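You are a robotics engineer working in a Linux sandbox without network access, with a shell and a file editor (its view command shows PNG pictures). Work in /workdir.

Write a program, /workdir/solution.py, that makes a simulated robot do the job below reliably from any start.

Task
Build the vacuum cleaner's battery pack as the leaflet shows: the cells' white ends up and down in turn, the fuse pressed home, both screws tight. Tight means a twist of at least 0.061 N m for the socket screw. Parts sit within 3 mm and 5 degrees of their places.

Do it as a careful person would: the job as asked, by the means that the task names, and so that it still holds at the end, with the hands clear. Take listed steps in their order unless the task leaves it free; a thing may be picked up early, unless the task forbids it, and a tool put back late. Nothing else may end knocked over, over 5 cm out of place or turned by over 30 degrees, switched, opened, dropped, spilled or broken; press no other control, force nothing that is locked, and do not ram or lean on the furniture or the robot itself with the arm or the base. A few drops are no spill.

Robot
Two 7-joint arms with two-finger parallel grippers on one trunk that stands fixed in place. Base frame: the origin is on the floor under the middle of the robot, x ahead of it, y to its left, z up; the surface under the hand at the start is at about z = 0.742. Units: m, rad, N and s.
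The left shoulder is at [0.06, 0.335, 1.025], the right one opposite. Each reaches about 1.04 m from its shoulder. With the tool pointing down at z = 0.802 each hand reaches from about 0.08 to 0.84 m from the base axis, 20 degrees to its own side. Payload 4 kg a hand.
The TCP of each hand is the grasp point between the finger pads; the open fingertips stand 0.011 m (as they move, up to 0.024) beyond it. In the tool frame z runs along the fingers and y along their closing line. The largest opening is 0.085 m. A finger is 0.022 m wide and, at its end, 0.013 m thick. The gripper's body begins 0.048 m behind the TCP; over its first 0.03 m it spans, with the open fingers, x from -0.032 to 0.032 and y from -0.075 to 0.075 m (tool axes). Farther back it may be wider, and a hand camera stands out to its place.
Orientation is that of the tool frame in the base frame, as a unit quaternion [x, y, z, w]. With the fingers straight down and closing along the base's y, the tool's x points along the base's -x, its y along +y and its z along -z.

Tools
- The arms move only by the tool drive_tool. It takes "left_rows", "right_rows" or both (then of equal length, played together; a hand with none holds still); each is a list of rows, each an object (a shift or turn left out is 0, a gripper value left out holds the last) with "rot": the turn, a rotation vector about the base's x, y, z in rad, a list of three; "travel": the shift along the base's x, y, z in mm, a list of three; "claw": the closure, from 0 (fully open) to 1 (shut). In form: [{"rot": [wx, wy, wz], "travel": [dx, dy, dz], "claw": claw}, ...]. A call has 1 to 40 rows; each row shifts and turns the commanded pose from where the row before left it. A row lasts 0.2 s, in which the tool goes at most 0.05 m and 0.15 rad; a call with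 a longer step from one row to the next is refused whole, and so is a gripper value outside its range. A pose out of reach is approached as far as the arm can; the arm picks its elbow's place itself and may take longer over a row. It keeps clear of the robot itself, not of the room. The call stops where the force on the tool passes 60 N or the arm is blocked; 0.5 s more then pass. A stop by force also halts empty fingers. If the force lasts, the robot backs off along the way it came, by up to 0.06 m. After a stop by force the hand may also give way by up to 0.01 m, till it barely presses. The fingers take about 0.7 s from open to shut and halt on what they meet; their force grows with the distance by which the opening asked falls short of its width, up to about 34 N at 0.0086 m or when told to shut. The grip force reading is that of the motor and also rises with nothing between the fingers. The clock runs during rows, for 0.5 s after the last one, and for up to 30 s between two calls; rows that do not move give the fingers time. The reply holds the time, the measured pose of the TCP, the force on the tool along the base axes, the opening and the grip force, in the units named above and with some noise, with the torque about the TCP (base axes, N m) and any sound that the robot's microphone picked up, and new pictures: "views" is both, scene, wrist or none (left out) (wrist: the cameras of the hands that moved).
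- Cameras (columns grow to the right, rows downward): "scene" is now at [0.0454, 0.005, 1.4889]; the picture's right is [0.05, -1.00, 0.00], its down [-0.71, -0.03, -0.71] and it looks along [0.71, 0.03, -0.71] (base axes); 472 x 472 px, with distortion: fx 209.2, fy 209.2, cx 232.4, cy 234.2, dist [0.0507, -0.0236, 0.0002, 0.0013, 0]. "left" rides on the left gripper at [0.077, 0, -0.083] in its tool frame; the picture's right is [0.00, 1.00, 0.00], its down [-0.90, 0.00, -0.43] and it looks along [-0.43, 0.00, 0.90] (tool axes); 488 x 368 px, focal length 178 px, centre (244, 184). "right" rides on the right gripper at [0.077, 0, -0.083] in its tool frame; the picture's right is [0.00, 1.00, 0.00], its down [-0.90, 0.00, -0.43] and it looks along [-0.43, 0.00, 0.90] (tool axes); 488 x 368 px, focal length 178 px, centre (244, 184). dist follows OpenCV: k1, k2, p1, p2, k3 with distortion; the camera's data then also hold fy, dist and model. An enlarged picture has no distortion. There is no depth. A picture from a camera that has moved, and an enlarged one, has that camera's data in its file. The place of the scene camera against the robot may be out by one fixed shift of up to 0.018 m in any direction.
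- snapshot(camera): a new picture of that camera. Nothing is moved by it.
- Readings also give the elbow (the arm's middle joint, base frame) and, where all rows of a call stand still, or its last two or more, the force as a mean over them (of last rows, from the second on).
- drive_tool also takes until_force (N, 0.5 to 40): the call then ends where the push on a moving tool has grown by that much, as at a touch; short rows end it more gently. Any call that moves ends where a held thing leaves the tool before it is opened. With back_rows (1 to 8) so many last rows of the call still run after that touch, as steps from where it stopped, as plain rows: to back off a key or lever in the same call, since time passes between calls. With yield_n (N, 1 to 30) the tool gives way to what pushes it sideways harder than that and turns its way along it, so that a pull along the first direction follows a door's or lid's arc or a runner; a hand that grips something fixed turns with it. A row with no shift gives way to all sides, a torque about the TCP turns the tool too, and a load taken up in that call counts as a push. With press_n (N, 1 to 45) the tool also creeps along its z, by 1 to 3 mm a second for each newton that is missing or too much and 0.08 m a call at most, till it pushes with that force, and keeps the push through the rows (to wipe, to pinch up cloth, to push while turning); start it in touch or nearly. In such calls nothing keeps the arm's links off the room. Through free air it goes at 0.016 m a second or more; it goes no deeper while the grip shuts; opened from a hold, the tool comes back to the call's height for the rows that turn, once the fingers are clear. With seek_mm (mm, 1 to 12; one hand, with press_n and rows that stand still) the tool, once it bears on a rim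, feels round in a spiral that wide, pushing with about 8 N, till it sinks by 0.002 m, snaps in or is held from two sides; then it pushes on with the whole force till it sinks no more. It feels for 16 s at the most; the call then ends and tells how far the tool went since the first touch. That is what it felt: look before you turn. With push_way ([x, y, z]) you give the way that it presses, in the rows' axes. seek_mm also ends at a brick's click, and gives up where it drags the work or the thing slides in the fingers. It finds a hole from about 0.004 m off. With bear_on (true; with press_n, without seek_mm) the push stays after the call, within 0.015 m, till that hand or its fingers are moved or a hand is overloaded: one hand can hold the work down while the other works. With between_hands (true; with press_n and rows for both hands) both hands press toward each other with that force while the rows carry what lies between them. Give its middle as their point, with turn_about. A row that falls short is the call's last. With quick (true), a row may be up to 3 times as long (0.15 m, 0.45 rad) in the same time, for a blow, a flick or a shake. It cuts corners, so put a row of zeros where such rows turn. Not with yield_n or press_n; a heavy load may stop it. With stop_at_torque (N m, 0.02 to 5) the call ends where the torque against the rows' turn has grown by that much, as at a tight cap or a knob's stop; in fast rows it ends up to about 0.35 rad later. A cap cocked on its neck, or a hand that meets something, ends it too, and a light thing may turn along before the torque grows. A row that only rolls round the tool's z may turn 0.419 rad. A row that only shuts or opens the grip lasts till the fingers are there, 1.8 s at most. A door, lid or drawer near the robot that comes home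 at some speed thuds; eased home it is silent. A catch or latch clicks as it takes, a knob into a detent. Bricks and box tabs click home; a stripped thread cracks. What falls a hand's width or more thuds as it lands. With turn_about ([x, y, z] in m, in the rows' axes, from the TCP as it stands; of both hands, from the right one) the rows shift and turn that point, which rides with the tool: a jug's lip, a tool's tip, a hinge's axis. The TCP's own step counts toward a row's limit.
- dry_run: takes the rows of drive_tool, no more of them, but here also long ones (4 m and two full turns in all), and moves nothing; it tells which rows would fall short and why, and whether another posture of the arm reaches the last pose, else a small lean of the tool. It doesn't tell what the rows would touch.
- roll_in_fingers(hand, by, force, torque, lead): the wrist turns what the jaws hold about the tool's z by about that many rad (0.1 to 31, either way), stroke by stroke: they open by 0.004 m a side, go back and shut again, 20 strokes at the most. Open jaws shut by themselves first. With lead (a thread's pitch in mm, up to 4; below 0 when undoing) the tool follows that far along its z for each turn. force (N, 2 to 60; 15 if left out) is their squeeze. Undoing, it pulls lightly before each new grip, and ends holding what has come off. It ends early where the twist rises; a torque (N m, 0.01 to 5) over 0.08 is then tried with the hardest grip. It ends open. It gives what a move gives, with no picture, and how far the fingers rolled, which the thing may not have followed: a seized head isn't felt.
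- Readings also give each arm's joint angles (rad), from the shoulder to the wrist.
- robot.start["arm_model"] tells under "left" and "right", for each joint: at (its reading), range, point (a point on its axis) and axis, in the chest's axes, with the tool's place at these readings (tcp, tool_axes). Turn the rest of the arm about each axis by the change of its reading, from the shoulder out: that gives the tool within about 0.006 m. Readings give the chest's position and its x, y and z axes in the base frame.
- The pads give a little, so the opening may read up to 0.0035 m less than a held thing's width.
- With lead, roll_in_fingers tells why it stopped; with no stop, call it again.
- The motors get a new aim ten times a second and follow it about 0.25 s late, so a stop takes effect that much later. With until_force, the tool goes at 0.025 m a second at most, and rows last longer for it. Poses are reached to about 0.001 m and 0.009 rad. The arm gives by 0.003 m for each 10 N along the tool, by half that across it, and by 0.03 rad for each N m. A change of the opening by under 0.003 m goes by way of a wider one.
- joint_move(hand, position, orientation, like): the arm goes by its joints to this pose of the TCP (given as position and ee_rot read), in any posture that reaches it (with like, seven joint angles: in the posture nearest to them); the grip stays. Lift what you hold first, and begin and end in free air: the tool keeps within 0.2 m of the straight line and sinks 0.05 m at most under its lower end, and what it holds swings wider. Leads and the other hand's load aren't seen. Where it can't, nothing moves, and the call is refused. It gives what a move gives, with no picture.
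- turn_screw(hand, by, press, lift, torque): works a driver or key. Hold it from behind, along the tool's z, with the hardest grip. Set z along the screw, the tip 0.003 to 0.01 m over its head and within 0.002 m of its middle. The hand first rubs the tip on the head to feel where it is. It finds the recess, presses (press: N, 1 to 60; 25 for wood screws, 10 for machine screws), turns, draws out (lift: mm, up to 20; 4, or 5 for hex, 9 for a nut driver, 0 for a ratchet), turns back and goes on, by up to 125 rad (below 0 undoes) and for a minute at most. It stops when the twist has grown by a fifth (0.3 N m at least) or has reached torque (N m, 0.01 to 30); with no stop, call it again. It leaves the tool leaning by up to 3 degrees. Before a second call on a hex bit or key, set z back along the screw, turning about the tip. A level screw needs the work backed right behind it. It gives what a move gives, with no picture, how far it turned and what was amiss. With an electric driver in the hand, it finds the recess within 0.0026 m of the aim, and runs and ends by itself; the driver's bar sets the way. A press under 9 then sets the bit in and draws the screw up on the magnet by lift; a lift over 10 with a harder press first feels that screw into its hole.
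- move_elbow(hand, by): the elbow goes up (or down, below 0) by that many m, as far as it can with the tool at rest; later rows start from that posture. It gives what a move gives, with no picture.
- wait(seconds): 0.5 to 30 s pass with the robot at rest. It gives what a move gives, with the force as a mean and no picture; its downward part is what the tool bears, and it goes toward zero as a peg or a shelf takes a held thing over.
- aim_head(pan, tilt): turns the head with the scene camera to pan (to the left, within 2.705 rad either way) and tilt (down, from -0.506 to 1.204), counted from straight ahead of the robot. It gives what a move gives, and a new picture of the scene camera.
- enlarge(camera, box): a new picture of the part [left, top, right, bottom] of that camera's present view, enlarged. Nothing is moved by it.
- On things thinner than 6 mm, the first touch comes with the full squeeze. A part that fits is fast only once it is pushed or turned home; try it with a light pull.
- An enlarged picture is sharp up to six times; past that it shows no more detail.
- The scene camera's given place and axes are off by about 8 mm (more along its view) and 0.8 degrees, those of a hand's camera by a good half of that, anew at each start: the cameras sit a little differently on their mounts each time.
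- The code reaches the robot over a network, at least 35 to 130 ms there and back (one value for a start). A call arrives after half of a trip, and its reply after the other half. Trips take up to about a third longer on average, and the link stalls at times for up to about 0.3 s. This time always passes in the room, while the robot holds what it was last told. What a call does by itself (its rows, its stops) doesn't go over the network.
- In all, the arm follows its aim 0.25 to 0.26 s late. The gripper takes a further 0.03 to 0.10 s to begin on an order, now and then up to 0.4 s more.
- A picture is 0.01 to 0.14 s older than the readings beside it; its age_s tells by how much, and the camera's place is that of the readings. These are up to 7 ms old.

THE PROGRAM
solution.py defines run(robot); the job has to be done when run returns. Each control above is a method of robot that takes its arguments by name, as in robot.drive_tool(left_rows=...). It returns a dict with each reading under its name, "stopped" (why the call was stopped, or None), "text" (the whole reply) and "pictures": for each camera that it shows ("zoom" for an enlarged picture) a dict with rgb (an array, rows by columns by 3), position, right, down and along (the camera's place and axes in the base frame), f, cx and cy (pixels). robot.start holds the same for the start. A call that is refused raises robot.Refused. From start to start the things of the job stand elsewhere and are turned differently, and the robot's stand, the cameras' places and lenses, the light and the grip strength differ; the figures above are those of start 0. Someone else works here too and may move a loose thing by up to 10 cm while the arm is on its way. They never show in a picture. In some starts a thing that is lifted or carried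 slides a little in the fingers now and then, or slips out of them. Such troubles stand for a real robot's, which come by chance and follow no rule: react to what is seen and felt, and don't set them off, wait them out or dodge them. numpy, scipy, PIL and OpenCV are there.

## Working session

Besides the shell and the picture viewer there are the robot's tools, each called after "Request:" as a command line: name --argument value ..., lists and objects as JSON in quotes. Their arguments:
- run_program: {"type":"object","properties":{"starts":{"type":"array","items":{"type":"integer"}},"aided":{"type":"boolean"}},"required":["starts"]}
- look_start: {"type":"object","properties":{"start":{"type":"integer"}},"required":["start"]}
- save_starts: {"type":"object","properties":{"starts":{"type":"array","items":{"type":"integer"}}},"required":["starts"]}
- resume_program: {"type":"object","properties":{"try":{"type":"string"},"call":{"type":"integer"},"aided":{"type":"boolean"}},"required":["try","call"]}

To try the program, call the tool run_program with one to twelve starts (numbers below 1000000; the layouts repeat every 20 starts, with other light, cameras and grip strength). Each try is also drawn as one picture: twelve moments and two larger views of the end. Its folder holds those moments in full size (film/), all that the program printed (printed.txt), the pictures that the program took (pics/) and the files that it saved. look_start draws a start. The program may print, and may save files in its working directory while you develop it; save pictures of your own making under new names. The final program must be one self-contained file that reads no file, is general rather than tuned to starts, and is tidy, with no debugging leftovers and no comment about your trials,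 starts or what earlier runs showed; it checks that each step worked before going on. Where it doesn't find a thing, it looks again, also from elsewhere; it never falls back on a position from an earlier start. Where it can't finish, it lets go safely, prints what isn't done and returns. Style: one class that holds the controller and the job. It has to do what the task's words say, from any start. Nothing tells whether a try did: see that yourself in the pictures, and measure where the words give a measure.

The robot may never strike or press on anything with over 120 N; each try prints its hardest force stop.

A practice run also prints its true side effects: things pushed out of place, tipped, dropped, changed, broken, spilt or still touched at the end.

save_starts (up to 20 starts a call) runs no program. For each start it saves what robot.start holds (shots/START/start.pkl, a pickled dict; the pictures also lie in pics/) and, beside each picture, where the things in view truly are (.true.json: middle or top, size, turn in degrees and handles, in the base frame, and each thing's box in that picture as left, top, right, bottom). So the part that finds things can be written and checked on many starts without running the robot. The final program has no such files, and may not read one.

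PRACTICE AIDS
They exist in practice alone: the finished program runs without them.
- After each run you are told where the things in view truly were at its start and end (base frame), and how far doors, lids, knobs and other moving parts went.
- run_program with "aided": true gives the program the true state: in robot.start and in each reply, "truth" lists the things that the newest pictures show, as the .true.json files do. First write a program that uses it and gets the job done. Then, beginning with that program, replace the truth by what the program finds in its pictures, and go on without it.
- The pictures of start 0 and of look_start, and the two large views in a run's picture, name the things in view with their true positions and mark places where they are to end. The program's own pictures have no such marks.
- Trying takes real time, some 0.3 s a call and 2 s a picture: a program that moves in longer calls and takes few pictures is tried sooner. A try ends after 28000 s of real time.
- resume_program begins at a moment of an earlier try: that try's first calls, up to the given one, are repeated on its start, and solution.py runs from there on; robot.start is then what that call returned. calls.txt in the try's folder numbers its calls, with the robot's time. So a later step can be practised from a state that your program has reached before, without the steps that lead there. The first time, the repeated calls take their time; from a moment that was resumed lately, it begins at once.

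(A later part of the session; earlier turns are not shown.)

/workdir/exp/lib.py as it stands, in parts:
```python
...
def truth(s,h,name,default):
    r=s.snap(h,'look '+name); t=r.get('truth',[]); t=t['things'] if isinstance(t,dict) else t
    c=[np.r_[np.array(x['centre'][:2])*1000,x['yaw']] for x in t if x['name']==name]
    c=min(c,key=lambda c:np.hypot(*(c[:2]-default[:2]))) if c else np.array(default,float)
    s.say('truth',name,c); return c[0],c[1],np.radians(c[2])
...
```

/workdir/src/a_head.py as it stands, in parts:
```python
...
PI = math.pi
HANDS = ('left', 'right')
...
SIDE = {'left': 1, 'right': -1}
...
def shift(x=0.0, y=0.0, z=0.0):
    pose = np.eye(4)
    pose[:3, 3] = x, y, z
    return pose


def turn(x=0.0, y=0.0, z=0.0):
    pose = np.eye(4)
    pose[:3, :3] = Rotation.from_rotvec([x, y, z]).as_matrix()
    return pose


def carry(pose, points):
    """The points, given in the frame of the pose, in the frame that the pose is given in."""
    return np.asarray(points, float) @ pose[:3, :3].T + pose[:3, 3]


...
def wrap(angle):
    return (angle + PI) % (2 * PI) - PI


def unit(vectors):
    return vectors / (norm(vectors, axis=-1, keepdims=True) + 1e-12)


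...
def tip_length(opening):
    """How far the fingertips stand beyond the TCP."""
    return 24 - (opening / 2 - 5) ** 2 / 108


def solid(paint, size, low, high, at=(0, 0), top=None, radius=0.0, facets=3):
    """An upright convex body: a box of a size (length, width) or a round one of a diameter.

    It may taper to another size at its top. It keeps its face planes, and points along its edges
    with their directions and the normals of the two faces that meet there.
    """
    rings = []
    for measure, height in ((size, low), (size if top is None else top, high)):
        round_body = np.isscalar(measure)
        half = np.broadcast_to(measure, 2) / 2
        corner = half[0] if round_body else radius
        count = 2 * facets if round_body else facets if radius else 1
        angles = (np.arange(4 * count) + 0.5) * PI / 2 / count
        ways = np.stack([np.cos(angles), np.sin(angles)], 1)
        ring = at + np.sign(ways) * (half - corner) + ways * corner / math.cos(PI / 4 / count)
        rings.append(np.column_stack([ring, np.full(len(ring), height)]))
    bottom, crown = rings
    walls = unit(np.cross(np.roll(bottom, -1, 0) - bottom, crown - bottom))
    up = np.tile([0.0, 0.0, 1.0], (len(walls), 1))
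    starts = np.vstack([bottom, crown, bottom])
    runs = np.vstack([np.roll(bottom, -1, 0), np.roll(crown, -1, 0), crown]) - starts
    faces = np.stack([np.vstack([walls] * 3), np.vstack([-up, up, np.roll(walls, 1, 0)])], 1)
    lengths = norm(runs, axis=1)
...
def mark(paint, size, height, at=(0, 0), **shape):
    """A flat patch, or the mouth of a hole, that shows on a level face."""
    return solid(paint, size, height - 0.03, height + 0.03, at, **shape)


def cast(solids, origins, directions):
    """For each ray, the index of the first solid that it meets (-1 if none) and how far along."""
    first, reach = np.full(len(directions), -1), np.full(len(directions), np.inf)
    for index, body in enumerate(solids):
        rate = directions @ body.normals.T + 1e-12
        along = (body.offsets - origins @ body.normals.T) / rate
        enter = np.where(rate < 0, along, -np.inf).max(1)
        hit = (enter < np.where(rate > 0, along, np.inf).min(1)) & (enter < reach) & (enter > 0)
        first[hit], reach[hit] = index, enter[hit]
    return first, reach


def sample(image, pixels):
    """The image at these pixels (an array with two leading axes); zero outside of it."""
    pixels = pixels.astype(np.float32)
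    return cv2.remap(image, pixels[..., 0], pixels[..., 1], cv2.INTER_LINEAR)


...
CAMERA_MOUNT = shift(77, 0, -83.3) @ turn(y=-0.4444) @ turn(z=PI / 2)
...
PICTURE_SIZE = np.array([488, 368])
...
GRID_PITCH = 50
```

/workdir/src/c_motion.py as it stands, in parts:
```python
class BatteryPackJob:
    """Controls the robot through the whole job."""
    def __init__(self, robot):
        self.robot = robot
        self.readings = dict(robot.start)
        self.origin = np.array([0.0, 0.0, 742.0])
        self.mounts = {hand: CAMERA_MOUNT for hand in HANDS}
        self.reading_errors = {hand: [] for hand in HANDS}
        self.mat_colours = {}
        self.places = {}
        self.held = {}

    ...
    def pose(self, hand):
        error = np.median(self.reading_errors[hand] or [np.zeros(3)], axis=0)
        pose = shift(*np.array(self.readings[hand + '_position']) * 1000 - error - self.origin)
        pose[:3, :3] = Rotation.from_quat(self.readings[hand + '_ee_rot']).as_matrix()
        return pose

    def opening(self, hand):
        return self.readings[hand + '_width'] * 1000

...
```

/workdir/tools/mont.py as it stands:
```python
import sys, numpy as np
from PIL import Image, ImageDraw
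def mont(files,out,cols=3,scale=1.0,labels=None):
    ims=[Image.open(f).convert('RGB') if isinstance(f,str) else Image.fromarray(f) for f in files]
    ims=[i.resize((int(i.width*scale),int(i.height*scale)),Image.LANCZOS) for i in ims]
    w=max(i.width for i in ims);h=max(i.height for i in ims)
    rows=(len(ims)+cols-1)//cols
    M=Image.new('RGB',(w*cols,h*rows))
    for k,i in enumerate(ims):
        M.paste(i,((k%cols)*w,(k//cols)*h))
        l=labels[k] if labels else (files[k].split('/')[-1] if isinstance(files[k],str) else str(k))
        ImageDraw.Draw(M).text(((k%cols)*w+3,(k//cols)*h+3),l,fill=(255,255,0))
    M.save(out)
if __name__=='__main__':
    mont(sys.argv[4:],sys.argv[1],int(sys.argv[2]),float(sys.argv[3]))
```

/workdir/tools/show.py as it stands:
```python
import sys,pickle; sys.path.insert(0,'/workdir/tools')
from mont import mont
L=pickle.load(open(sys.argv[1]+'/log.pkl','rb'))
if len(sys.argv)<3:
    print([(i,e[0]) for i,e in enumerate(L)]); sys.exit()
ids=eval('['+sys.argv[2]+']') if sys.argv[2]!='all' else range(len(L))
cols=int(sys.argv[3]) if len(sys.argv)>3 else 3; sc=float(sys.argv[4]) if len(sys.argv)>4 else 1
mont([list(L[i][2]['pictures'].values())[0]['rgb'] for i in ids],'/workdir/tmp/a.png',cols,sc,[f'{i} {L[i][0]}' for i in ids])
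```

```bash
cd /workdir && python - <<'E'
import pickle,numpy as np,cv2,sys
sys.path.insert(0,'tools'); from mont import mont
np.set_printoptions(precision=2,suppress=True,linewidth=200)
ims=[];lab=[]
for n in range(20):
    L=pickle.load(open(f'data/{n}.pkl','rb')); o=[]
    for rgb in [L[0][2]['pictures'][c]['rgb'] for c in('scene','left','right')]+[L[i][2]['pictures']['zoom']['rgb'] for i in(1,2)]:
        im=np.log(cv2.blur(rgb.astype(np.float32),(3,3))[::2,::2].reshape(-1,3)+6)
        f=np.c_[im[:,0]-im[:,1],im[:,2]-im[:,1],im[:,1]]
        f=f[(f[:,2]>4)&(f[:,1]>f[:,0]+.05)]
        H,a,b=np.histogram2d(f[:,0],f[:,1],60,[[-.4,.2],[-.25,.35]]); H=cv2.GaussianBlur(H,(0,0),1.2); i,j=np.unravel_index(H.argmax(),H.shape)
        o+=[a[i]+.005,b[j]+.005]
    print(n,np.array(o))
    if n in(1,6,18,0): ims+=[L[0][2]['pictures']['scene']['rgb'][50:418],L[0][2]['pictures']['left']['rgb'],L[1][2]['pictures']['zoom']['rgb'],L[2][2]['pictures']['zoom']['rgb']]; lab+=[str(n)]*4
mont(ims,'tmp/a.png',4,.7,lab)
E
```

```text
0 [-0.14  0.05 -0.21  0.11 -0.14  0.09 -0.21  0.11 -0.15  0.1 ]
1 [-0.08  0.04 -0.07 -0.01 -0.13  0.08 -0.08 -0.01 -0.13  0.08]
2 [-0.09  0.03 -0.11  0.09 -0.15  0.09 -0.12  0.09 -0.15  0.09]
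3 [-0.15  0.11 -0.14  0.14 -0.16  0.1  -0.14  0.14 -0.17  0.11]
4 [-0.14  0.07 -0.1   0.05 -0.12  0.04 -0.1   0.05 -0.12  0.04]
5 [-0.09  0.08 -0.13  0.07 -0.17  0.1  -0.13  0.08 -0.17  0.1 ]
6 [-0.07  0.03 -0.07  0.02 -0.12 -0.02 -0.07  0.02 -0.13 -0.01]
7 [-0.1   0.07 -0.1   0.05 -0.07  0.04 -0.1   0.05 -0.07  0.04]
8 [-0.15  0.11 -0.17  0.12 -0.19  0.14 -0.18  0.14 -0.2   0.15]
9 [-0.12  0.1  -0.17  0.12 -0.1   0.08 -0.18  0.14 -0.11  0.08]
10 [-0.14  0.09 -0.15  0.08 -0.15  0.1  -0.15  0.08 -0.15  0.1 ]
11 [-0.14  0.08 -0.13  0.08 -0.12  0.07 -0.14  0.09 -0.12  0.08]
12 [-0.1   0.1  -0.11  0.09 -0.16  0.12 -0.11  0.1  -0.17  0.12]
13 [-0.12  0.08 -0.12  0.05 -0.15  0.1  -0.12  0.05 -0.15  0.1 ]
14 [-0.1   0.03 -0.15  0.07 -0.12  0.04 -0.16  0.08 -0.13  0.04]
15 [-0.13  0.07 -0.15  0.08 -0.14  0.08 -0.15  0.08 -0.15  0.09]
16 [-0.1   0.04 -0.12  0.05 -0.1   0.04 -0.12  0.05 -0.1   0.05]
17 [-0.18  0.11 -0.12  0.09 -0.15  0.1  -0.13  0.1  -0.15  0.1 ]
18 [-0.14  0.07 -0.11  0.03 -0.18  0.07 -0.12  0.04 -0.18  0.07]
19 [-0.16  0.05 -0.14  0.05 -0.11  0.04 -0.15  0.07 -0.12  0.04]
```

View /workdir/tmp/a.png

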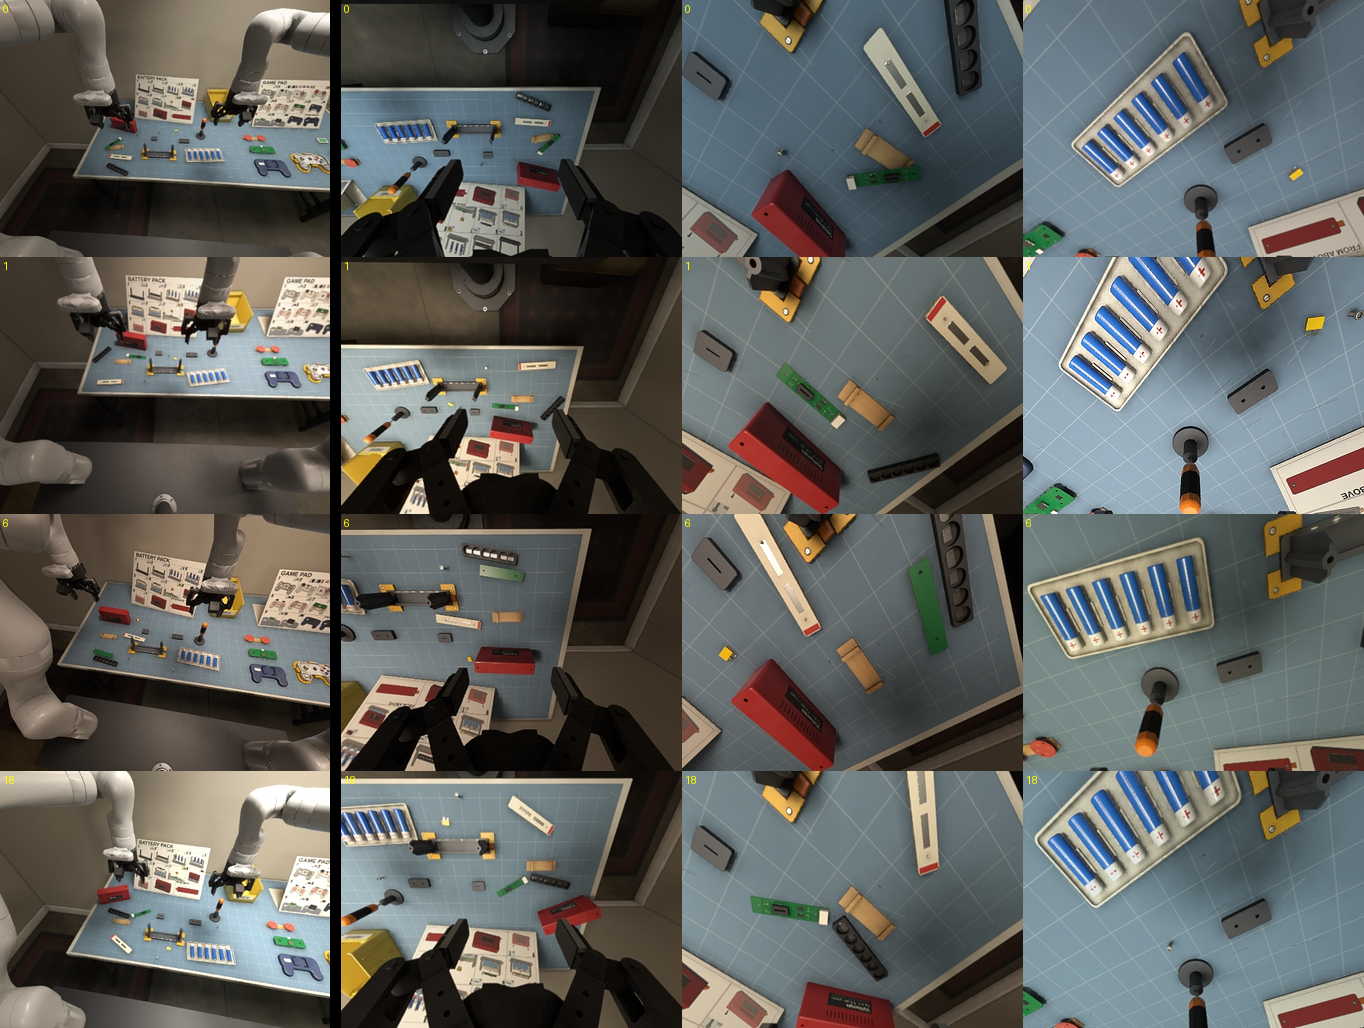

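```bash
cd /workdir && cat > src/b_parts.py <<'E'

POCKETS = [-52.5, -31.5, -10.5, 10.5, 31.5, 52.5]
POSTS = [-75, 75]
PEGS = [-46, 36]
FUSE_SLOT = -14.7
CORNERS = list(itertools.product((-1, 1), repeat=2))

SHAPES = {
    'base': [solid('dark', (170, 40), 0, 10, radius=5), solid('orange', (13, 18), 2, 9, (-91.5, 0))]
    + [solid('dark', 10.6, 10, 96.7, (x, 0)) for x in POSTS]
    + [solid('dark', (3, 34), 10, 84, (x, 0)) for x in POSTS]
    + [solid('dark', (3, 34), 84, 96, (x, 0), top=(3, 10)) for x in POSTS]
    + [mark('light', (6, 1.5), 10, (x, -16.3)) for x in POCKETS]
    + [mark('light', (1.5, 6), 10, (x, -16.3)) for x in POCKETS[::2]],
    'jig': [solid('yellow', (36.5, 13.3), 0, 7, (80.25 * x, 27.35 * y)) for x, y in CORNERS]
    + [solid('yellow', (12.8, 24), 0, 7, (92.1 * x, 22 * y)) for x, y in CORNERS],
    'lower carrier': [solid('dark', (130, 25), 0, 13, radius=2.5)],
    'upper carrier': [solid('light', (130, 25), 0, 10.4, radius=2.5), mark('red', (7.3, 23), 10.4, (-59.2, 0))],
    'board': [solid('green', (112, 24), 0, 1.6), solid('light', (12, 20), 1.6, 9.6, (48.3, 0)),
              solid('dark', (24, 12), 1.6, 8.6, (FUSE_SLOT, 0))],
    'cell': [solid('blue', 18, 0, 51), solid('light', 18, 51, 65)],
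    'fuse': [solid('yellow', (19, 5), 6, 18)] + [solid('metal', (5, 0.8), 0, 6, (x, 0)) for x in (-4.5, 4.5)],
    'hood': [solid('red', (170, 40), 0, 89, radius=4)] + [mark('dark', 5.6, 89, (x, 0)) for x in POSTS],
    'screw': [solid('metal', 5, 0, 16), solid('metal', 8.5, 16, 21)],
    'driver': [solid('metal', 5, 0, 60), solid('orange', 16, 60, 75, top=23.4, facets=1),
               solid('dark', 23.4, 75, 125, facets=1), solid('orange', 23.4, 125, 140, facets=1),
               solid('orange', 23.4, 140, 145, top=18, facets=1)],
    'stand': [solid('dark', 58, 0, 8), solid('dark', 20, 8, 46)],
}

# Each colour: paint, log red/green, log blue/green, log brightness against the mat, spread of hue and of brightness.
COLOURS = [
    ('mat', -0.19, 0.15, -0.1, 0.035, 0.5), ('mat', -0.13, 0.10, 0.25, 0.03, 0.25),
    ('dark', 0.0, 0.03, -0.9, 0.05, 0.5), ('light', 0.0, -0.03, 0.55, 0.05, 0.3),
    ('green', -0.69, -0.41, -0.2, 0.15, 0.5), ('green', -0.3, -0.2, 0.2, 0.07, 0.4),
    ('blue', -0.6, 0.55, -0.2, 0.15, 0.5), ('tan', 0.17, -0.28, 0.2, 0.06, 0.4),
    ('yellow', 0.18, -1.05, 0.25, 0.17, 0.4), ('yellow', 0.1, -0.6, 0.6, 0.1, 0.3),
    ('red', 0.93, 0.01, -0.7, 0.16, 0.5), ('red', 0.4, 0.0, 0.0, 0.1, 0.5), ('orange', 0.52, -0.73, 0.0, 0.14, 0.5)]
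PAINTS = sorted({colour[0] for colour in COLOURS})
E
cat > src/d_vision.py <<'E'

    # ---- seeing ----

    def develop(self, hand, picture):
        """A view: the picture with its camera, and for each paint how likely each pixel shows it."""
        frame = shift(*picture['position'] * 1000 - self.origin)
        axes = np.column_stack([picture[axis] for axis in ('right', 'down', 'along')])
        frame[:3, :3] = Rotation.from_matrix(axes).as_matrix()
        image = np.log(picture['rgb'].astype(np.float32) + 6)
        red, green, blue = cv2.split(cv2.GaussianBlur(image, (0, 0), 0.9))
        hue = np.stack([red - green, blue - green], -1)
        bluish = hue[(green > 4) & (hue[..., 1] > hue[..., 0] + 0.04)]
        self.hues[hand] += np.histogram2d(*bluish.T, 160, [[-0.4, 0.4]] * 2)[0]
        commonest = cv2.GaussianBlur(self.hues[hand], (0, 0), 2).argmax()
        hue -= (np.array(divmod(commonest, 160)) + 0.5) / 200 - 0.4
        green -= np.median(np.r_[green[norm(hue, axis=-1) < 0.04], np.full(3000, 4.7)])
        paints = {paint: 0 for paint in PAINTS}
        for paint, *tint, light, spread, light_spread in COLOURS:
            off = ((hue + COLOURS[0][1:3] - tint) ** 2).sum(-1) / spread ** 2 + ((green - light) / light_spread) ** 2
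            paints[paint] += ((1 + off / 8) ** -5.5 / spread ** 2 / light_spread).astype(np.float32)
        total = sum(paints.values()) + 1e-3
        paints = {paint: share / total for paint, share in paints.items()}
        paints.update(metal=paints['dark'] + paints['light'], any=np.ones_like(total))
        return SimpleNamespace(hand=hand, tool=frame @ inv(CAMERA_MOUNT), opening=self.opening(hand), image=image,
                               focus=picture['f'], centre=np.array([picture['cx'], picture['cy']]) - 0.5, paints=paints)

    def camera(self, view):
        return view.tool @ self.mounts[view.hand]

    def project(self, view, points):
        seen = carry(inv(self.camera(view)), points)
        return view.centre + view.focus * seen[..., :2] / np.maximum(seen[..., 2:], 1)

    def rays(self, view, pixels):
        ways = np.column_stack([(pixels - view.centre) / view.focus, np.ones(len(pixels))])
        return unit(ways @ self.camera(view)[:3, :3].T)

    def calibrate(self, views):
        """Finds how the cameras sit on the hands, so that all views agree on the grid that is printed on the mat."""
        lines = []
        for view in views:
            ridge = cv2.GaussianBlur(view.image[..., 0], (0, 0), 0.7) - cv2.GaussianBlur(view.image[..., 0], (0, 0), 2)
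            plain = cv2.erode(cv2.blur(view.paints['mat'], (7, 7)), np.ones((7, 7))) > 0.6
            rows, columns = np.nonzero(plain & (ridge > 0.02))
            lines.append((np.column_stack([columns, rows]), np.sqrt(np.minimum(ridge[rows, columns], 0.08) - 0.02)))

        def on_mat(guess):
            for hand, change in zip(HANDS, guess[3:].reshape(2, 6)):
                self.mounts[hand] = CAMERA_MOUNT @ shift(*change[:3]) @ turn(*change[3:] / 300)
            spots = []
            for view, (pixels, _) in zip(views, lines):
                eye, rays = self.camera(view)[:3, 3], self.rays(view, pixels)
                spots.append(eye - rays * eye[2] / rays[:, 2:] - self.places['base'][:3, 3])
            return carry(turn(z=guess[2] / 300), np.vstack(spots))[:, :2] - guess[:2]

        def misses(guess):
            return (on_mat(guess) + GRID_PITCH / 2) % GRID_PITCH - GRID_PITCH / 2

        guess = np.zeros(15)
        strength = np.concatenate([weights for _, weights in lines])
        guess[:2] = np.angle(strength @ np.exp(2j * PI * on_mat(guess) / GRID_PITCH)) * GRID_PITCH / 2 / PI
        for width in np.geomspace(9, 1, 16):
            off = misses(guess)
            slopes = np.stack([(wrap((misses(guess + step) - off) * 2 * PI / GRID_PITCH)).ravel()
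                               for step in np.eye(15) * 0.01], 1) * GRID_PITCH / 2 / PI / 0.01
            weights = (strength[:, None] ** 2 * np.exp(-0.5 * (off / width) ** 2)).ravel()
            guess -= 1.5 * np.linalg.solve(slopes.T * weights @ slopes + np.eye(15) * 0.01, slopes.T * weights @ off.ravel())
        return np.mean(np.abs(misses(guess)).min(1) < 1.5), guess
E
sed -i "s/        self.mat_colours = {}/        self.hues = {hand: np.zeros((160, 160)) for hand in HANDS}/" src/c_motion.py
cat > tools/dev.py <<'E'
"""Offline harness: the job's vision on logged pictures."""
import pickle,sys,glob,time,numpy as np,cv2
sys.path.insert(0,'/workdir/tools')
from mont import mont
np.set_printoptions(precision=2,suppress=True,linewidth=200)
src=''.join(open(f).read() for f in sorted(glob.glob('/workdir/src/*.py')))
open('/workdir/tmp/built.py','w').write(src)
exec(compile(src,'/workdir/tmp/built.py','exec'))
TRUTH=pickle.load(open('/workdir/tmp/truth.pkl','rb'))
NAMES={'lower carrier':'lower cell carrier','upper carrier':'upper cell carrier','board':'protection board','hood':'pack hood','base':'pack base','fuse':'pack fuse','screw':'socket screw','driver':'hex screwdriver','cell':'pack cell'}
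def load(n,upto=None):
    L=pickle.load(open(f'/workdir/data/{n}.pkl','rb'))
    j=BatteryPackJob(SimpleNamespace(start=L[0][2])); V={}
    V['start']=[j.develop(h,L[0][2]['pictures'][h]) for h in HANDS]
    for v,h in zip(V['start'],HANDS): v.rgb=L[0][2]['pictures'][h]['rgb']
    for t,h,r in L[1:upto]:
        j.readings=r; v=j.develop(h,r['pictures']['zoom']); v.rgb=r['pictures']['zoom']['rgb']; V.setdefault(t,[]).append(v)
    return j,V,L
def true(n,name,k=0):
    t=TRUTH[n]['things'][NAMES[name]][k]; c=np.array(t['centre'])*1000-[0,0,742]; return c,np.radians(t['yaw']),t
def true_base(n):
    c=true(n,'base')[0]; return shift(c[0],c[1]-7,0)@turn(z=-PI/2)
PCOL=dict(mat=(90,120,160),dark=(0,0,0),light=(255,255,255),green=(0,170,0),blue=(0,0,255),tan=(200,150,100),yellow=(255,255,0),red=(255,0,0),orange=(255,128,0))
def painted(v):
    o=sum(v.paints[p][...,None]*np.array(c,np.float32) for p,c in PCOL.items())+(1-sum(v.paints[p] for p in PCOL))[...,None]*np.array([255,0,255])
    return o.clip(0,255).astype(np.uint8)
E
cat > tmp/t1.py <<'E'
exec(open('/workdir/tools/dev.py').read())
M={}
for n in range(20):
    j,V,L=load(n,9); j.places['base']=true_base(n); t=time.time()
    q,g=j.calibrate(V['survey']); M[n]=dict(j.mounts)
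    print(n,round(q,2),g,round(time.time()-t,1))
pickle.dump(M,open('/workdir/tmp/mounts.pkl','wb'))
E
python tmp/t1.py
```

```text
0 0.86 [-12.56  18.82  -0.05   0.41  -4.85   8.69   0.6    0.65   0.74  -3.67   2.03  -1.96   2.22   2.93   1.12] 6.6
1 0.87 [-11.88  18.17  -0.08   0.49  -1.68  -6.37   0.68   1.79  -1.4   -2.3    2.52   5.15  -2.28   2.77  -1.32] 6.1
2 0.88 [-11.8   18.33  -0.3    0.01  -0.24   7.2    0.21   1.14  -1.17  -0.91   6.36   4.52  -0.43  -0.87  -0.54] 6.3
3 0.88 [-12.47  17.16   0.07  -1.02  -0.18   0.52   0.85   0.47  -0.95  -2.34   0.77  11.96   1.69  -1.64   0.23] 6.3
4 0.86 [-12.11  17.92  -0.56  -5.79   4.31  -3.85  -1.49   0.85  -4.79  -4.87  -1.33   6.99  -1.69  -2.25  -0.8 ] 5.6
5 0.85 [-12.44  18.48  -0.01  -5.12   1.58  -1.75   2.07   1.03  -1.42   0.74  -4.04   0.65  -0.41  -0.22  -0.84] 6.1
6 0.88 [-11.89  17.75   0.17   1.44  -4.21  -9.52  -0.93   0.63   1.94   2.94   2.26   1.44  -1.84   0.22  -0.45] 6.4
7 0.88 [-12.18  17.11  -0.05   2.17   1.8    7.31  -0.52   0.35   1.2    0.52  -4.08   0.31   0.09   1.51  -0.59] 6.3
8 0.86 [-11.85  17.8    0.28   1.52   0.99  -4.41  -0.3    0.06   0.53  -3.11   0.16  -1.67  -0.83  -1.25  -3.31] 6.6
9 0.88 [-12.16  18.32  -0.08   1.33  -4.34   9.45   0.4   -1.79  -1.82   1.94  -2.49   7.41  -0.53   0.5    0.6 ] 5.6
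10 0.86 [-12.42  17.67  -0.45   1.4   -1.73  -2.66   1.33   1.82   0.28  -1.23  -1.58  -4.09   0.6    0.11   0.85] 5.8
11 0.87 [-11.93  18.46  -0.21  -1.16   2.48  -5.42  -0.01  -0.4   -1.76  -5.51  -0.01  -4.61  -0.41   2.    -2.77] 5.3
12 0.89 [-12.38  18.02  -0.32   0.89  -2.4    6.92  -2.07   1.15   0.65   2.75  -5.19  -2.12   0.49  -1.24  -0.05] 4.9
13 0.88 [-11.83  17.83   0.01   0.25  -3.31  -5.74   2.9   -1.31   0.34  -0.54  -0.01  -1.47  -1.69   0.16   0.52] 4.6
14 0.87 [-12.09  18.43   0.04  -4.14   0.53   6.62  -1.28   1.31  -1.18   1.58   4.89  -1.07  -1.34   1.94  -0.76] 5.1
15 0.86 [-12.95  17.91  -0.5   -1.87   0.94  -8.45  -0.48  -1.84   0.74   2.     1.12  -3.8    0.09  -1.74   2.51] 5.5
16 0.88 [-12.21  18.26  -0.19  -0.56   0.69   1.27  -1.68   0.26   1.06   5.38   2.43   2.14  -0.23  -0.28   0.89] 6.0
17 0.86 [-12.11  17.8    0.11   5.57  -4.52   0.6    0.5   -2.52   2.98   0.84   3.52  -1.71   0.59   0.74   0.89] 6.5
18 0.89 [-12.29  17.58  -0.05  -0.61   2.52  -2.79  -0.65  -0.61  -0.24   0.33  -4.28  15.6    2.59   1.69   1.26] 6.9
19 0.87 [-12.54  18.61  -0.05  -3.03  -1.98   2.14  -0.03   1.47   2.75  -0.42   0.7   -0.95   0.22   1.89   1.47] 8.7
```

```bash
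cd /workdir && cat > tmp/t2.py <<'E'
exec(open('/workdir/tools/dev.py').read())
ims=[]
for n,picks in ((6,[('survey',0),('survey',3),('pack base',0),('socket screw',0)]),(1,[('survey',4),('protection board',0),('pack fuse',0),('pack cell',0)]),(18,[('pack hood',0),('lower cell carrier',0),('upper cell carrier',0),('hex screwdriver',1)])):
    j,V,L=load(n)
    ims+=[V[t][k].rgb for t,k in picks]+[painted(V[t][k]) for t,k in picks]
mont(ims,'/workdir/tmp/a.png',4,.66,['']*24)
E
python tmp/t2.py
```

```text
(no output)
```

View /workdir/tmp/a.png

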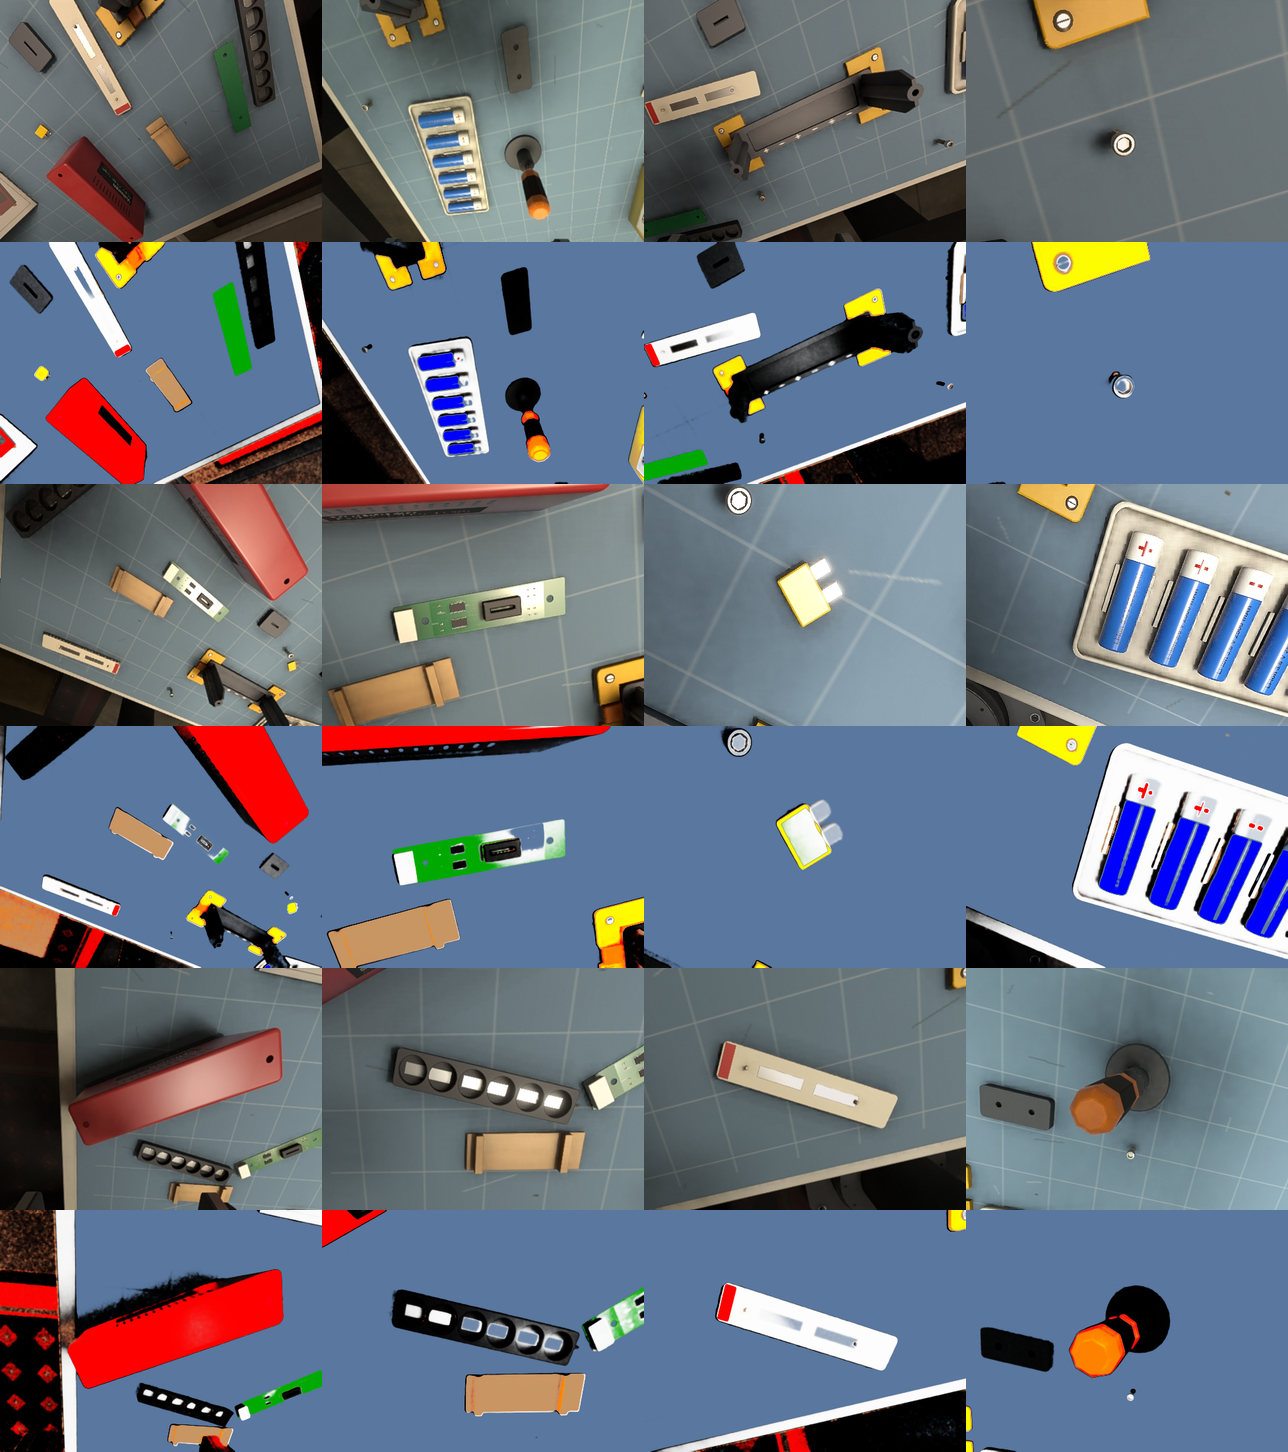

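```bash
cd /workdir && cat > tmp/t3.py <<'E'
exec(open('/workdir/tools/dev.py').read())
for n in range(20):
    b=true_base(n)[:3,3]; d=true(n,'driver')[0]; o=[]
    for h in HANDS:
        s=np.array([60,335*SIDE[h],283])
        o.append([int(norm(p-s)) for p in (np.r_[d[:2],133+310],np.r_[d[:2],133+45+310],b+[0,75,109+126+310+5],b+[0,-75,109+126+310+5])])
    print(n,b[:2],d[:2],o)
E
python tmp/t3.py; sed -n 1,200p exp/e5.py | head -60; grep -n "handover\|def \|RX(" exp/e2.py exp/e3.py | head -30
```

```text
0 [545.  55.] [ 704. -202.] [[853, 863, 590, 657], [676, 688, 723, 636]]
1 [545.   5.] [ 670. -263.] [[869, 878, 609, 685], [634, 647, 691, 613]]
2 [445.   5.] [ 639. -142.] [[767, 777, 533, 619], [630, 643, 625, 538]]
3 [445. 105.] [ 604. -120.] [[727, 738, 493, 559], [606, 619, 696, 593]]
4 [395.  55.] [ 564. -214.] [[762, 772, 474, 556], [542, 557, 632, 531]]
5 [395.   5.] [ 558. -253.] [[786, 797, 498, 589], [529, 544, 596, 503]]
6 [445. 155.] [ 546. -119.] [[684, 695, 480, 533], [555, 569, 733, 625]]
7 [445. 105.] [ 552. -139.] [[701, 713, 493, 559], [553, 567, 696, 593]]
8 [495.  55.] [ 682. -105.] [[778, 788, 550, 621], [682, 694, 690, 599]]
9 [545. 105.] [ 662. -129.] [[776, 787, 574, 632], [656, 668, 756, 663]]
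10 [395.   5.] [ 531. -251.] [[768, 779, 498, 589], [504, 520, 596, 503]]
11 [395. 105.] [ 514. -141.] [[676, 688, 455, 525], [518, 534, 669, 562]]
12 [445.  55.] [ 631. -188.] [[790, 800, 511, 587], [610, 624, 660, 564]]
13 [345.   5.] [ 467. -256.] [[735, 746, 466, 562], [444, 462, 569, 471]]
14 [495.  55.] [697. -96.] [[785, 795, 550, 621], [698, 710, 690, 599]]
15 [495. -45.] [ 601. -299.] [[848, 858, 594, 683], [565, 579, 627, 553]]
16 [445. 155.] [579. -98.] [[694, 706, 480, 533], [592, 606, 733, 625]]
17 [395.   5.] [ 539. -229.] [[757, 767, 498, 589], [516, 531, 596, 503]]
18 [445.  55.] [ 607. -199.] [[781, 791, 511, 587], [585, 599, 660, 564]]
19 [495. 105.] [ 703. -106.] [[795, 806, 533, 594], [701, 712, 725, 627]]
def get(s,h,name,at,size=150):
    r=s.zoom(h,at,size,'get '+name); t=r.get('truth',[]); t=t['things'] if isinstance(t,dict) else t
    c=[x for x in t if x['name']==name]
    if not c: return dict(centre=np.array(at)/1000,foot_top_z=[at[2]/1000]*2)
    x=min(c,key=lambda x:np.linalg.norm(np.array(x['centre'])*1000-at)); s.say('   ',len(s.log)-1,{k:v for k,v in x.items() if k not in('box','size')}); return x
def main(s):
    L,R='left','right'; BX,BY=495.5,54.7
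    s.go(L,down(500,330,260,PI/2))
    for k,(sx,sy) in enumerate([(432,-76),(392,-83)]):
        s.go(R,down(sx,sy,200,-PI/2))
        G=down(sx,sy,15.5+tip(8.5),-PI/2)
        s.go(R,T(z=15)@G,w=20); s.settle(R,T(z=15)@G,tol=.6,n=2); s.go(R,G,step=8); s.settle(R,G,n=2); s.claw(R,0)
        s.go(R,T(z=130)@G)
        P=down(BX,BY+(-75,75)[k],103+15.5+tip(8.5),-PI/2)
        s.go(R,T(z=25)@P); s.go(R,P,step=8); s.settle(R,P)
        s.go(R,T(z=-14)@P,step=2,until_force=3); s.st(R,'touch')
        if s.pose(R)[2,3]>P[2,3]-6: r=s.call('drive_tool',right_rows=[{}],press_n=4,seek_mm=3); s.st(R,'seek'); s.say(r['text'][-300:].replace('\n',' | '))
        s.claw(R,20); s.go(R,T(z=50)@P)
    s.say('DRIVER')
    s.go(R,down(682,-105,260,-PI/2),w=45)
    G=down(681.5,-104.5,153-42+tip(25),np.radians(-69))
    s.go(R,T(z=60)@G); s.settle(R,T(z=60)@G,tol=.6); s.go(R,G,step=15); s.settle(R,G); s.claw(R,0); s.st(R,'grip')
    s.go(R,T(z=20)@G,step=8); get(s,R,'hex screwdriver',(s.pose(R)@[0,0,60,1])[:3]); s.st(R,'lift'); s.go(R,T(z=150)@G); get(s,R,'hex screwdriver',(s.pose(R)@[0,0,60,1])[:3]); s.st(R,'lift')
    for k in(0,1):
        P=down(BX,BY+(-75,75)[k],290,-PI/2 if k==0 else -PI/2)
        s.go(R,P); s.settle(R,P); x=get(s,R,'hex screwdriver',(s.pose(R)@[0,0,60,1])[:3]); s.st(R,'over')
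        sc=get(s,R,'socket screw',[BX,P[1,3],TAB+100])
        H=s.pose(R); c=np.array(x['centre'])*1000; g=(H@[0,0,5,1])[:3]; zt=x['foot_top_z'][0]*1000
        tp=c+(c-g)*(c[2]-zt)/(g[2]-c[2])*.5; tp[2]=zt
        tgt=np.r_[np.array(sc['centre'][:2])*1000,sc['foot_top_z'][1]*1000+5]
        Q=T(*(tgt-tp))@H; s.go(R,Q,step=10); s.settle(R,Q); s.st(R,'above'); s.zoom(R,tgt,40,'tip')
        for i in range(3):
            r=s.call('turn_screw',hand=R,by=125 if k==0 else 10,press=10,lift=5,torque=0.12); s.say(r['text'][-600:].replace('\n',' | ')); s.st(R,'turned'); get(s,R,'socket screw',tgt,40)
            if r['stopped'] or k: break
        if k==1:
            for j in range(9):
                q7=s.now['right_joint angles'][6]; back=int((q7+2.9)/(PI/3))*PI/3
                s.go(R,T(z=6)@s.pose(R))
                if back>0: s.call('drive_tool',right_rows=[{'rot':[0,0,back/14]}]*14)
                s.go(R,T(z=-12)@s.pose(R),step=2,until_force=5); s.st(R,'in')
                r=s.call('drive_tool',right_rows=[{'rot':[0,0,-5.236/14]}]*14,press_n=8,stop_at_torque=.1); s.st(R,'stroke'); get(s,R,'socket screw',tgt,40)
                if r['stopped']: break
            if s.now['right_joint angles'][6]>1:
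                s.go(R,T(z=6)@s.pose(R)); s.call('drive_tool',right_rows=[{'rot':[0,0,PI/10]}]*10); s.go(R,T(z=-12)@s.pose(R),step=2,until_force=5)
            for j in range(18):
                r=s.call('drive_tool',right_rows=[{'rot':[0,0,-.1]},{},{},{}],press_n=8); s.st(R,'tq'); s.say(r['text'].split('head pan')[1][20:200].replace('\n',' | '))
            get(s,R,'socket screw',tgt,40)
        s.go(R,T(z=30)@s.pose(R))
exp/e2.py:1:def main(s):
exp/e2.py:14:        A=H@RX(PI/4)@RZ(pa)@DOWN
exp/e2.py:15:        Bo=RX(-PI/4)@RZ(1.5*PI)@DOWN
exp/e2.py:20:        if k in(0,3): s.zoom('scene',H[:3,3],300,'handover'); s.snap(L,'B view'); s.snap(R,'A view')
exp/e3.py:1:def main(s):
exp/e3.py:17:    F=T(x,y,TAB+2.5)@RZ(a)@RX(PI/2)     # z toward the top, x along the length
exp/e3.py:23:    A=H@RX(-PI/4)@RZ(PI/2)@DOWN
exp/e3.py:25:    Bo=RX(PI/4)@RZ(-PI)@DOWN
```

```bash
cd /workdir
for r in 009 010 011 012 013 014 015; do echo $r; python tools/show.py runs/${r}_start8 2>/dev/null | tr -d "'" | cut -c1-900; done
```

```text
009
[(0, lower in hand), (1, lower placed), (2, cell in A), (3, handover), (4, B view), (5, A view), (6, cell in B), (7, cell in B from A), (8, cell placed), (9, cell in A), (10, handover), (11, B view), (12, A view), (13, cell in B), (14, cell in B from A), (15, cell placed)]
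010
[(0, cell in A), (1, ribs)]
011
[(0, cell in A), (1, ribs)]
012
[(0, look pack cell), (1, handover), (2, B view), (3, A view), (4, cell in B), (5, cell in B from A), (6, cell placed), (7, look pack cell), (8, cell in B), (9, cell placed), (10, look pack cell), (11, cell in B), (12, cell placed), (13, look pack cell), (14, handover), (15, B view), (16, A view), (17, cell in B), (18, cell in B from A), (19, cell placed), (20, look pack cell), (21, cell in B), (22, cell placed), (23, look pack cell), (24, cell in B), (25, cell placed), (26, look upper cell carrier), (27, upper in hand), (28, upper placed), (29, look protection board), (30, board in hand), (31, board placed)]
013
[(0, tr), (1, tr), (2, tr), (3, look protection board), (4, tr), (5, tr), (6, tr), (7, tr), (8, tr), (9, look pack fuse), (10, tr), (11, B sees), (12, B sees), (13, A sees), (14, tr), (15, A sees), (16, tr), (17, tr), (18, tr), (19, look pack hood), (20, tr), (21, tr), (22, tr), (23, tr)]
014
[(0, look socket screw), (1, tr), (2, tr), (3, tr), (4, tr), (5, tr), (6, tr), (7, look socket screw), (8, tr), (9, tr), (10, tr), (11, tr), (12, look hex screwdriver), (13, tr), (14, tr), (15, tr), (16, tr), (17, tr)]
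015
[(0, get hex screwdriver), (1, get hex screwdriver), (2, get hex screwdriver), (3, get socket screw), (4, tip), (5, get socket screw), (6, get socket screw), (7, get socket screw)]
```

```bash
cd /workdir && python - <<'E'
import re
s=open('src/a_head.py').read()
s=s.replace('''def solid(paint, size, low, high, at=(0, 0), top=None, radius=0.0, facets=3):
    """An upright convex body: a box of a size (length, width) or a round one of a diameter.

    It may taper to another size at its top. It keeps its face planes, and points along its edges
    with their directions and the normals of the two faces that meet there.
    """
    rings = []
    for measure, height in ((size, low), (size if top is None else top, high)):''','''def solid(paint, size, low, high, at=(0, 0), top=None, top_at=None, radius=0.0, facets=3):
    """An upright convex body: a box of a size (length, width) or a round one of a diameter.

    Its top may have another size and middle. It keeps its face planes, and points along its edges
    with their directions and the normals of the two faces that meet there.
    """
    rings = []
    for measure, middle, height in ((size, at, low), (top or size, top_at or at, high)):''')
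s=s.replace("ring = at + np.sign","ring = middle + np.sign")
s=s.replace('''def cast(solids, origins, directions):''','''def placed(solids, pose):
    turned = pose[:3, :3].T
    return [SimpleNamespace(paint=body.paint, corners=carry(pose, body.corners), normals=body.normals @ turned,
                            offsets=body.offsets + body.normals @ turned @ pose[:3, 3], points=carry(pose, body.points),
                            directions=body.directions @ turned, faces=body.faces @ turned) for body in solids]


def gripper(opening):
    """The solids of a hand, in its tool frame."""
    tip, pad = tip_length(opening), opening / 2
    solids = [solid('dark', (64, 84), -100, -48), solid('dark', (92, 76), -200, -83, (-8, 0), radius=20),
              solid('dark', (30, 26), -115, -81, (83, 0)), solid('dark', (128, 90), -260, -135, (26, 0), radius=25)]
    for side in (-1, 1):
        solids += [solid('dark', (22, 13), tip - 37, tip, (0, side * (pad + 6.5))),
                   solid('dark', (39, 50), -48, tip - 37, (0, side * 50), top=(27, 25), top_at=(0, side * (pad + 12.5))),
                   solid('dark', (39, 50), -95, -48, (0, side * 50))]
    return solids


def cast(solids, origins, directions):''')
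open('src/a_head.py','w').write(s)
s=open('src/b_parts.py').read()
s=s.replace("('light', 0.0, -0.03, 0.55, 0.05, 0.3),","('light', 0.0, -0.03, 0.55, 0.05, 0.3),\n    ('light', -0.05, 0.03, 0.85, 0.08, 0.15),")
open('src/b_parts.py','w').write(s)
s=open('src/d_vision.py').read()
s=s.replace("""        image = np.log(picture['rgb'].astype(np.float32) + 6)
        red, green, blue = cv2.split(cv2.GaussianBlur(image, (0, 0), 0.9))""","""        image = picture['rgb'].astype(np.float32) + 6
        red, green, blue = cv2.split(np.log(cv2.GaussianBlur(image, (0, 0), 0.9)))""")
s=s.replace("""        total = sum(paints.values()) + 1e-3""","""        paints['light'] += 1e4 * (image.min(-1) > 240)
        total = sum(paints.values()) + 1e-3""")
s=s.replace("""            ridge = cv2.GaussianBlur(view.image[..., 0], (0, 0), 0.7) - cv2.GaussianBlur(view.image[..., 0], (0, 0), 2)
""","""            red = view.image[..., 0]
            ridge = cv2.GaussianBlur(red, (0, 0), 0.7) / cv2.GaussianBlur(red, (0, 0), 2) - 1
""")
s+='''
    def outline(self, view, solids, others):
        """The points where the solids should stand out in a view, with the way out and the paints on both sides."""
        eye = self.camera(view)[:3, 3]
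        points, directions, faces = (np.concatenate([getattr(body, field) for body in solids])
                                     for field in ('points', 'directions', 'faces'))
        owners = np.repeat(np.arange(len(solids)), [len(body.points) for body in solids])
        facing = np.einsum('nfk,nk->nf', faces, eye - points) > 0
        pixels = self.project(view, points)
        keep = (facing[:, 0] != facing[:, 1]) & ((pixels > 4) & (pixels < PICTURE_SIZE - 5)).all(1)
        points, owners = points[keep], owners[keep]
        outward = unit(np.cross(directions[keep], points - eye))
        outward *= np.sign((outward * faces[keep].sum(1)).sum(1, keepdims=True))
        scene = solids + others + placed(gripper(view.opening), view.tool)
        inner, _ = cast(scene, eye, unit(points - 0.3 * outward - eye))
        outer, reach = cast(scene, eye, unit(points + 1.0 * outward - eye))
        paints = np.array([body.paint for body in scene] + ['mat'])
        keep = (inner == owners) & (reach > norm(points - eye, axis=1) - 4) & (paints[inner] != paints[outer])
        return points[keep], outward[keep], paints[inner][keep], paints[outer][keep]

    def edges(self, view, points, outward, inner, outer, span):
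        """How far out from each outline point the edge really lies within a span, and how clearly it shows."""
        pixel = norm(points - self.camera(view)[:3, 3], axis=1, keepdims=True) / view.focus
        pace = np.maximum(span / 12, 0.7 * pixel)
        offsets = np.arange(-16, 17) * pace
        pixels = self.project(view, points[:, None] + offsets[..., None] * outward[:, None])
        colours = sample(view.image, pixels)
        change = norm(colours[:, 5:-3] - colours[:, 3:-5], axis=-1) / np.sqrt(colours[:, 4:-4].sum(-1) + 50)
        evidence = np.full(change.shape, 0.15)
        for paint in set(inner) | set(outer):
            share = sample(view.paints[paint], pixels)
            sense = (inner == paint) * 1.0 - (outer == paint)
            evidence += np.maximum(sense[:, None] * (share[:, :-8] - share[:, 8:]), 0)
        strength = change / (change + 2) * evidence * (colours[:, 8:, 0] * colours[:, :-8, 0] > 0)
        peaks = (change[:, 1:-1] >= change[:, :-2]) & (change[:, 1:-1] > change[:, 2:])
        rated = strength[:, 1:-1] * peaks * np.exp(-0.5 * (offsets[:, 5:-5] / np.maximum(span, 3 * pixel)) ** 2 * 3)
        rows, best = np.arange(len(points)), rated.argmax(1)
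        before, at, after = (change[rows, best + k] for k in range(3))
        fine = np.clip((before - after) / (2 * (before - 2 * at + after) - 1e-6), -0.5, 0.5)
        clarity = np.minimum(strength[rows, best + 1] * peaks[rows, best] / 0.4, 1)
        return offsets[rows, best + 5] + fine * pace[:, 0], clarity, pixel[:, 0]

    def fit(self, shape, pose, views, others, slack, pivot=None, span=8.0):
        """Moves a shape until its outline lies on the edges in the views; gives its pose and the share that fits.

        The slack tells how far it may plausibly shift along and turn about the axes of the pivot.
        """
        if pivot is None:
            pivot = shift(*carry(pose, SHAPES[shape][0].corners.mean(0)))
        change, fitted, quality = np.zeros(6), pose, 0.0
        for width in np.r_[np.geomspace(span, 0.8, 6), 0.8]:
            found = []
            for view in views:
                points, outward, inner, outer = self.outline(view, placed(SHAPES[shape], fitted), others)
                if len(points):
                    levers = np.hstack([outward @ pivot[:3, :3], np.cross(points - pivot[:3, 3], outward) @ pivot[:3, :3]])
                    found.append(np.column_stack([levers, *self.edges(view, points, outward, inner, outer, width)]))
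            if not found:
                return pose, 0.0
            found = np.vstack(found)
            levers, (offsets, clarity, pixel) = found[:, :6], found[:, 6:].T
            step = np.zeros(6)
            for _ in range(5):
                noise = 0.2 * width + 0.4 * pixel
                weights = clarity / (1 + ((offsets - levers @ step) / noise / 2) ** 2) ** 2 / noise ** 2 / 6
                prior = np.array(slack, float) ** -2
                step = np.linalg.solve(levers.T * weights @ levers + np.diag(prior), levers.T * weights @ offsets - prior * change)
            change += step
            fitted = pivot @ shift(*change[:3]) @ turn(*change[3:]) @ inv(pivot) @ pose
            quality = (clarity * (np.abs(offsets - levers @ step) < 0.4 + 0.8 * pixel)).sum() / (len(offsets) + 5)
        return fitted, quality
'''
open('src/d_vision.py','w').write(s)
E
cat >> tools/dev.py <<'E'
def mounted(n,upto=None):
    j,V,L=load(n,upto); j.mounts=dict(pickle.load(open('/workdir/tmp/mounts.pkl','rb'))[n]); j.places['base']=true_base(n); return j,V,L
def overlay(j,v,shape,pose,others=[],scale=2,crop=False,img=None):
    im=cv2.resize(v.rgb if img is None else img,None,fx=scale,fy=scale,interpolation=cv2.INTER_CUBIC)
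    p,o,a,b=j.outline(v,placed(SHAPES[shape],pose),others)
    if len(p):
        off,cl,px=j.edges(v,p,o,a,b,.8); uv=(j.project(v,p)+.5)*scale-.5
        for q,f,c,x in zip(uv,off,cl,px): cv2.circle(im,tuple(np.round(q*16).astype(int)),14,(0,255,0) if c>.5 and abs(f)<.4+.8*x else (255,0,255),-1,cv2.LINE_AA,4)
        if crop:
            c=(uv.min(0)+uv.max(0))/2; r=max(np.ptp(uv,axis=0)/[1.33,1])*.6+10; im=cv2.warpAffine(im,np.array([[184/r,0,244-c[0]*184/r],[0,184/r,184-c[1]*184/r]]),(488,368),flags=cv2.INTER_AREA)
    return im
def wire(j,v,solids,scale=1):
    im=cv2.resize(v.rgb,None,fx=scale,fy=scale)
    for b in solids:
        for q in (j.project(v,b.points)+.5)*scale-.5:
            if abs(q).max()<3000: cv2.circle(im,tuple(np.round(q*16).astype(int)),10,(0,255,0),-1,cv2.LINE_AA,4)
    return im
FLAT=[10,10,.05,.001,.001,.3]
E
cat > tmp/t4.py <<'E'
exec(open('/workdir/tools/dev.py').read())
j,V,L=mounted(8,3); ims=[]
for run,i,h,w in (('009',0,'left',25),('009',4,'left',34),('009',6,'left',18),('012',0,'right',22),('012',30,'left',12),('012',19,'left',85)):
    r=pickle.load(open(f'/workdir/runs/{run}_start8/log.pkl','rb'))[i][2]; k,p=list(r['pictures'].items())[0]
    w=r.get(h+'_width',w/1000)*1000; j.readings[h+'_width']=w/1000; print(k,w)
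    v=j.develop(h,p); v.rgb=np.clip(p['rgb']*1.6,0,255).astype(np.uint8); ims.append(wire(j,v,placed(gripper(w),v.tool)))
v=V['start'][0]; v.rgb=np.clip(v.rgb*2.,0,255).astype(np.uint8); ims[-1]=wire(j,v,placed(gripper(85),v.tool))
mont(ims,'/workdir/tmp/a.png',3,1.1,['']*24)
E
python tmp/t4.py
```

```text
zoom 25.0
left 34.0
zoom 18.0
right 22.0
zoom 12.0
zoom 85.0
```

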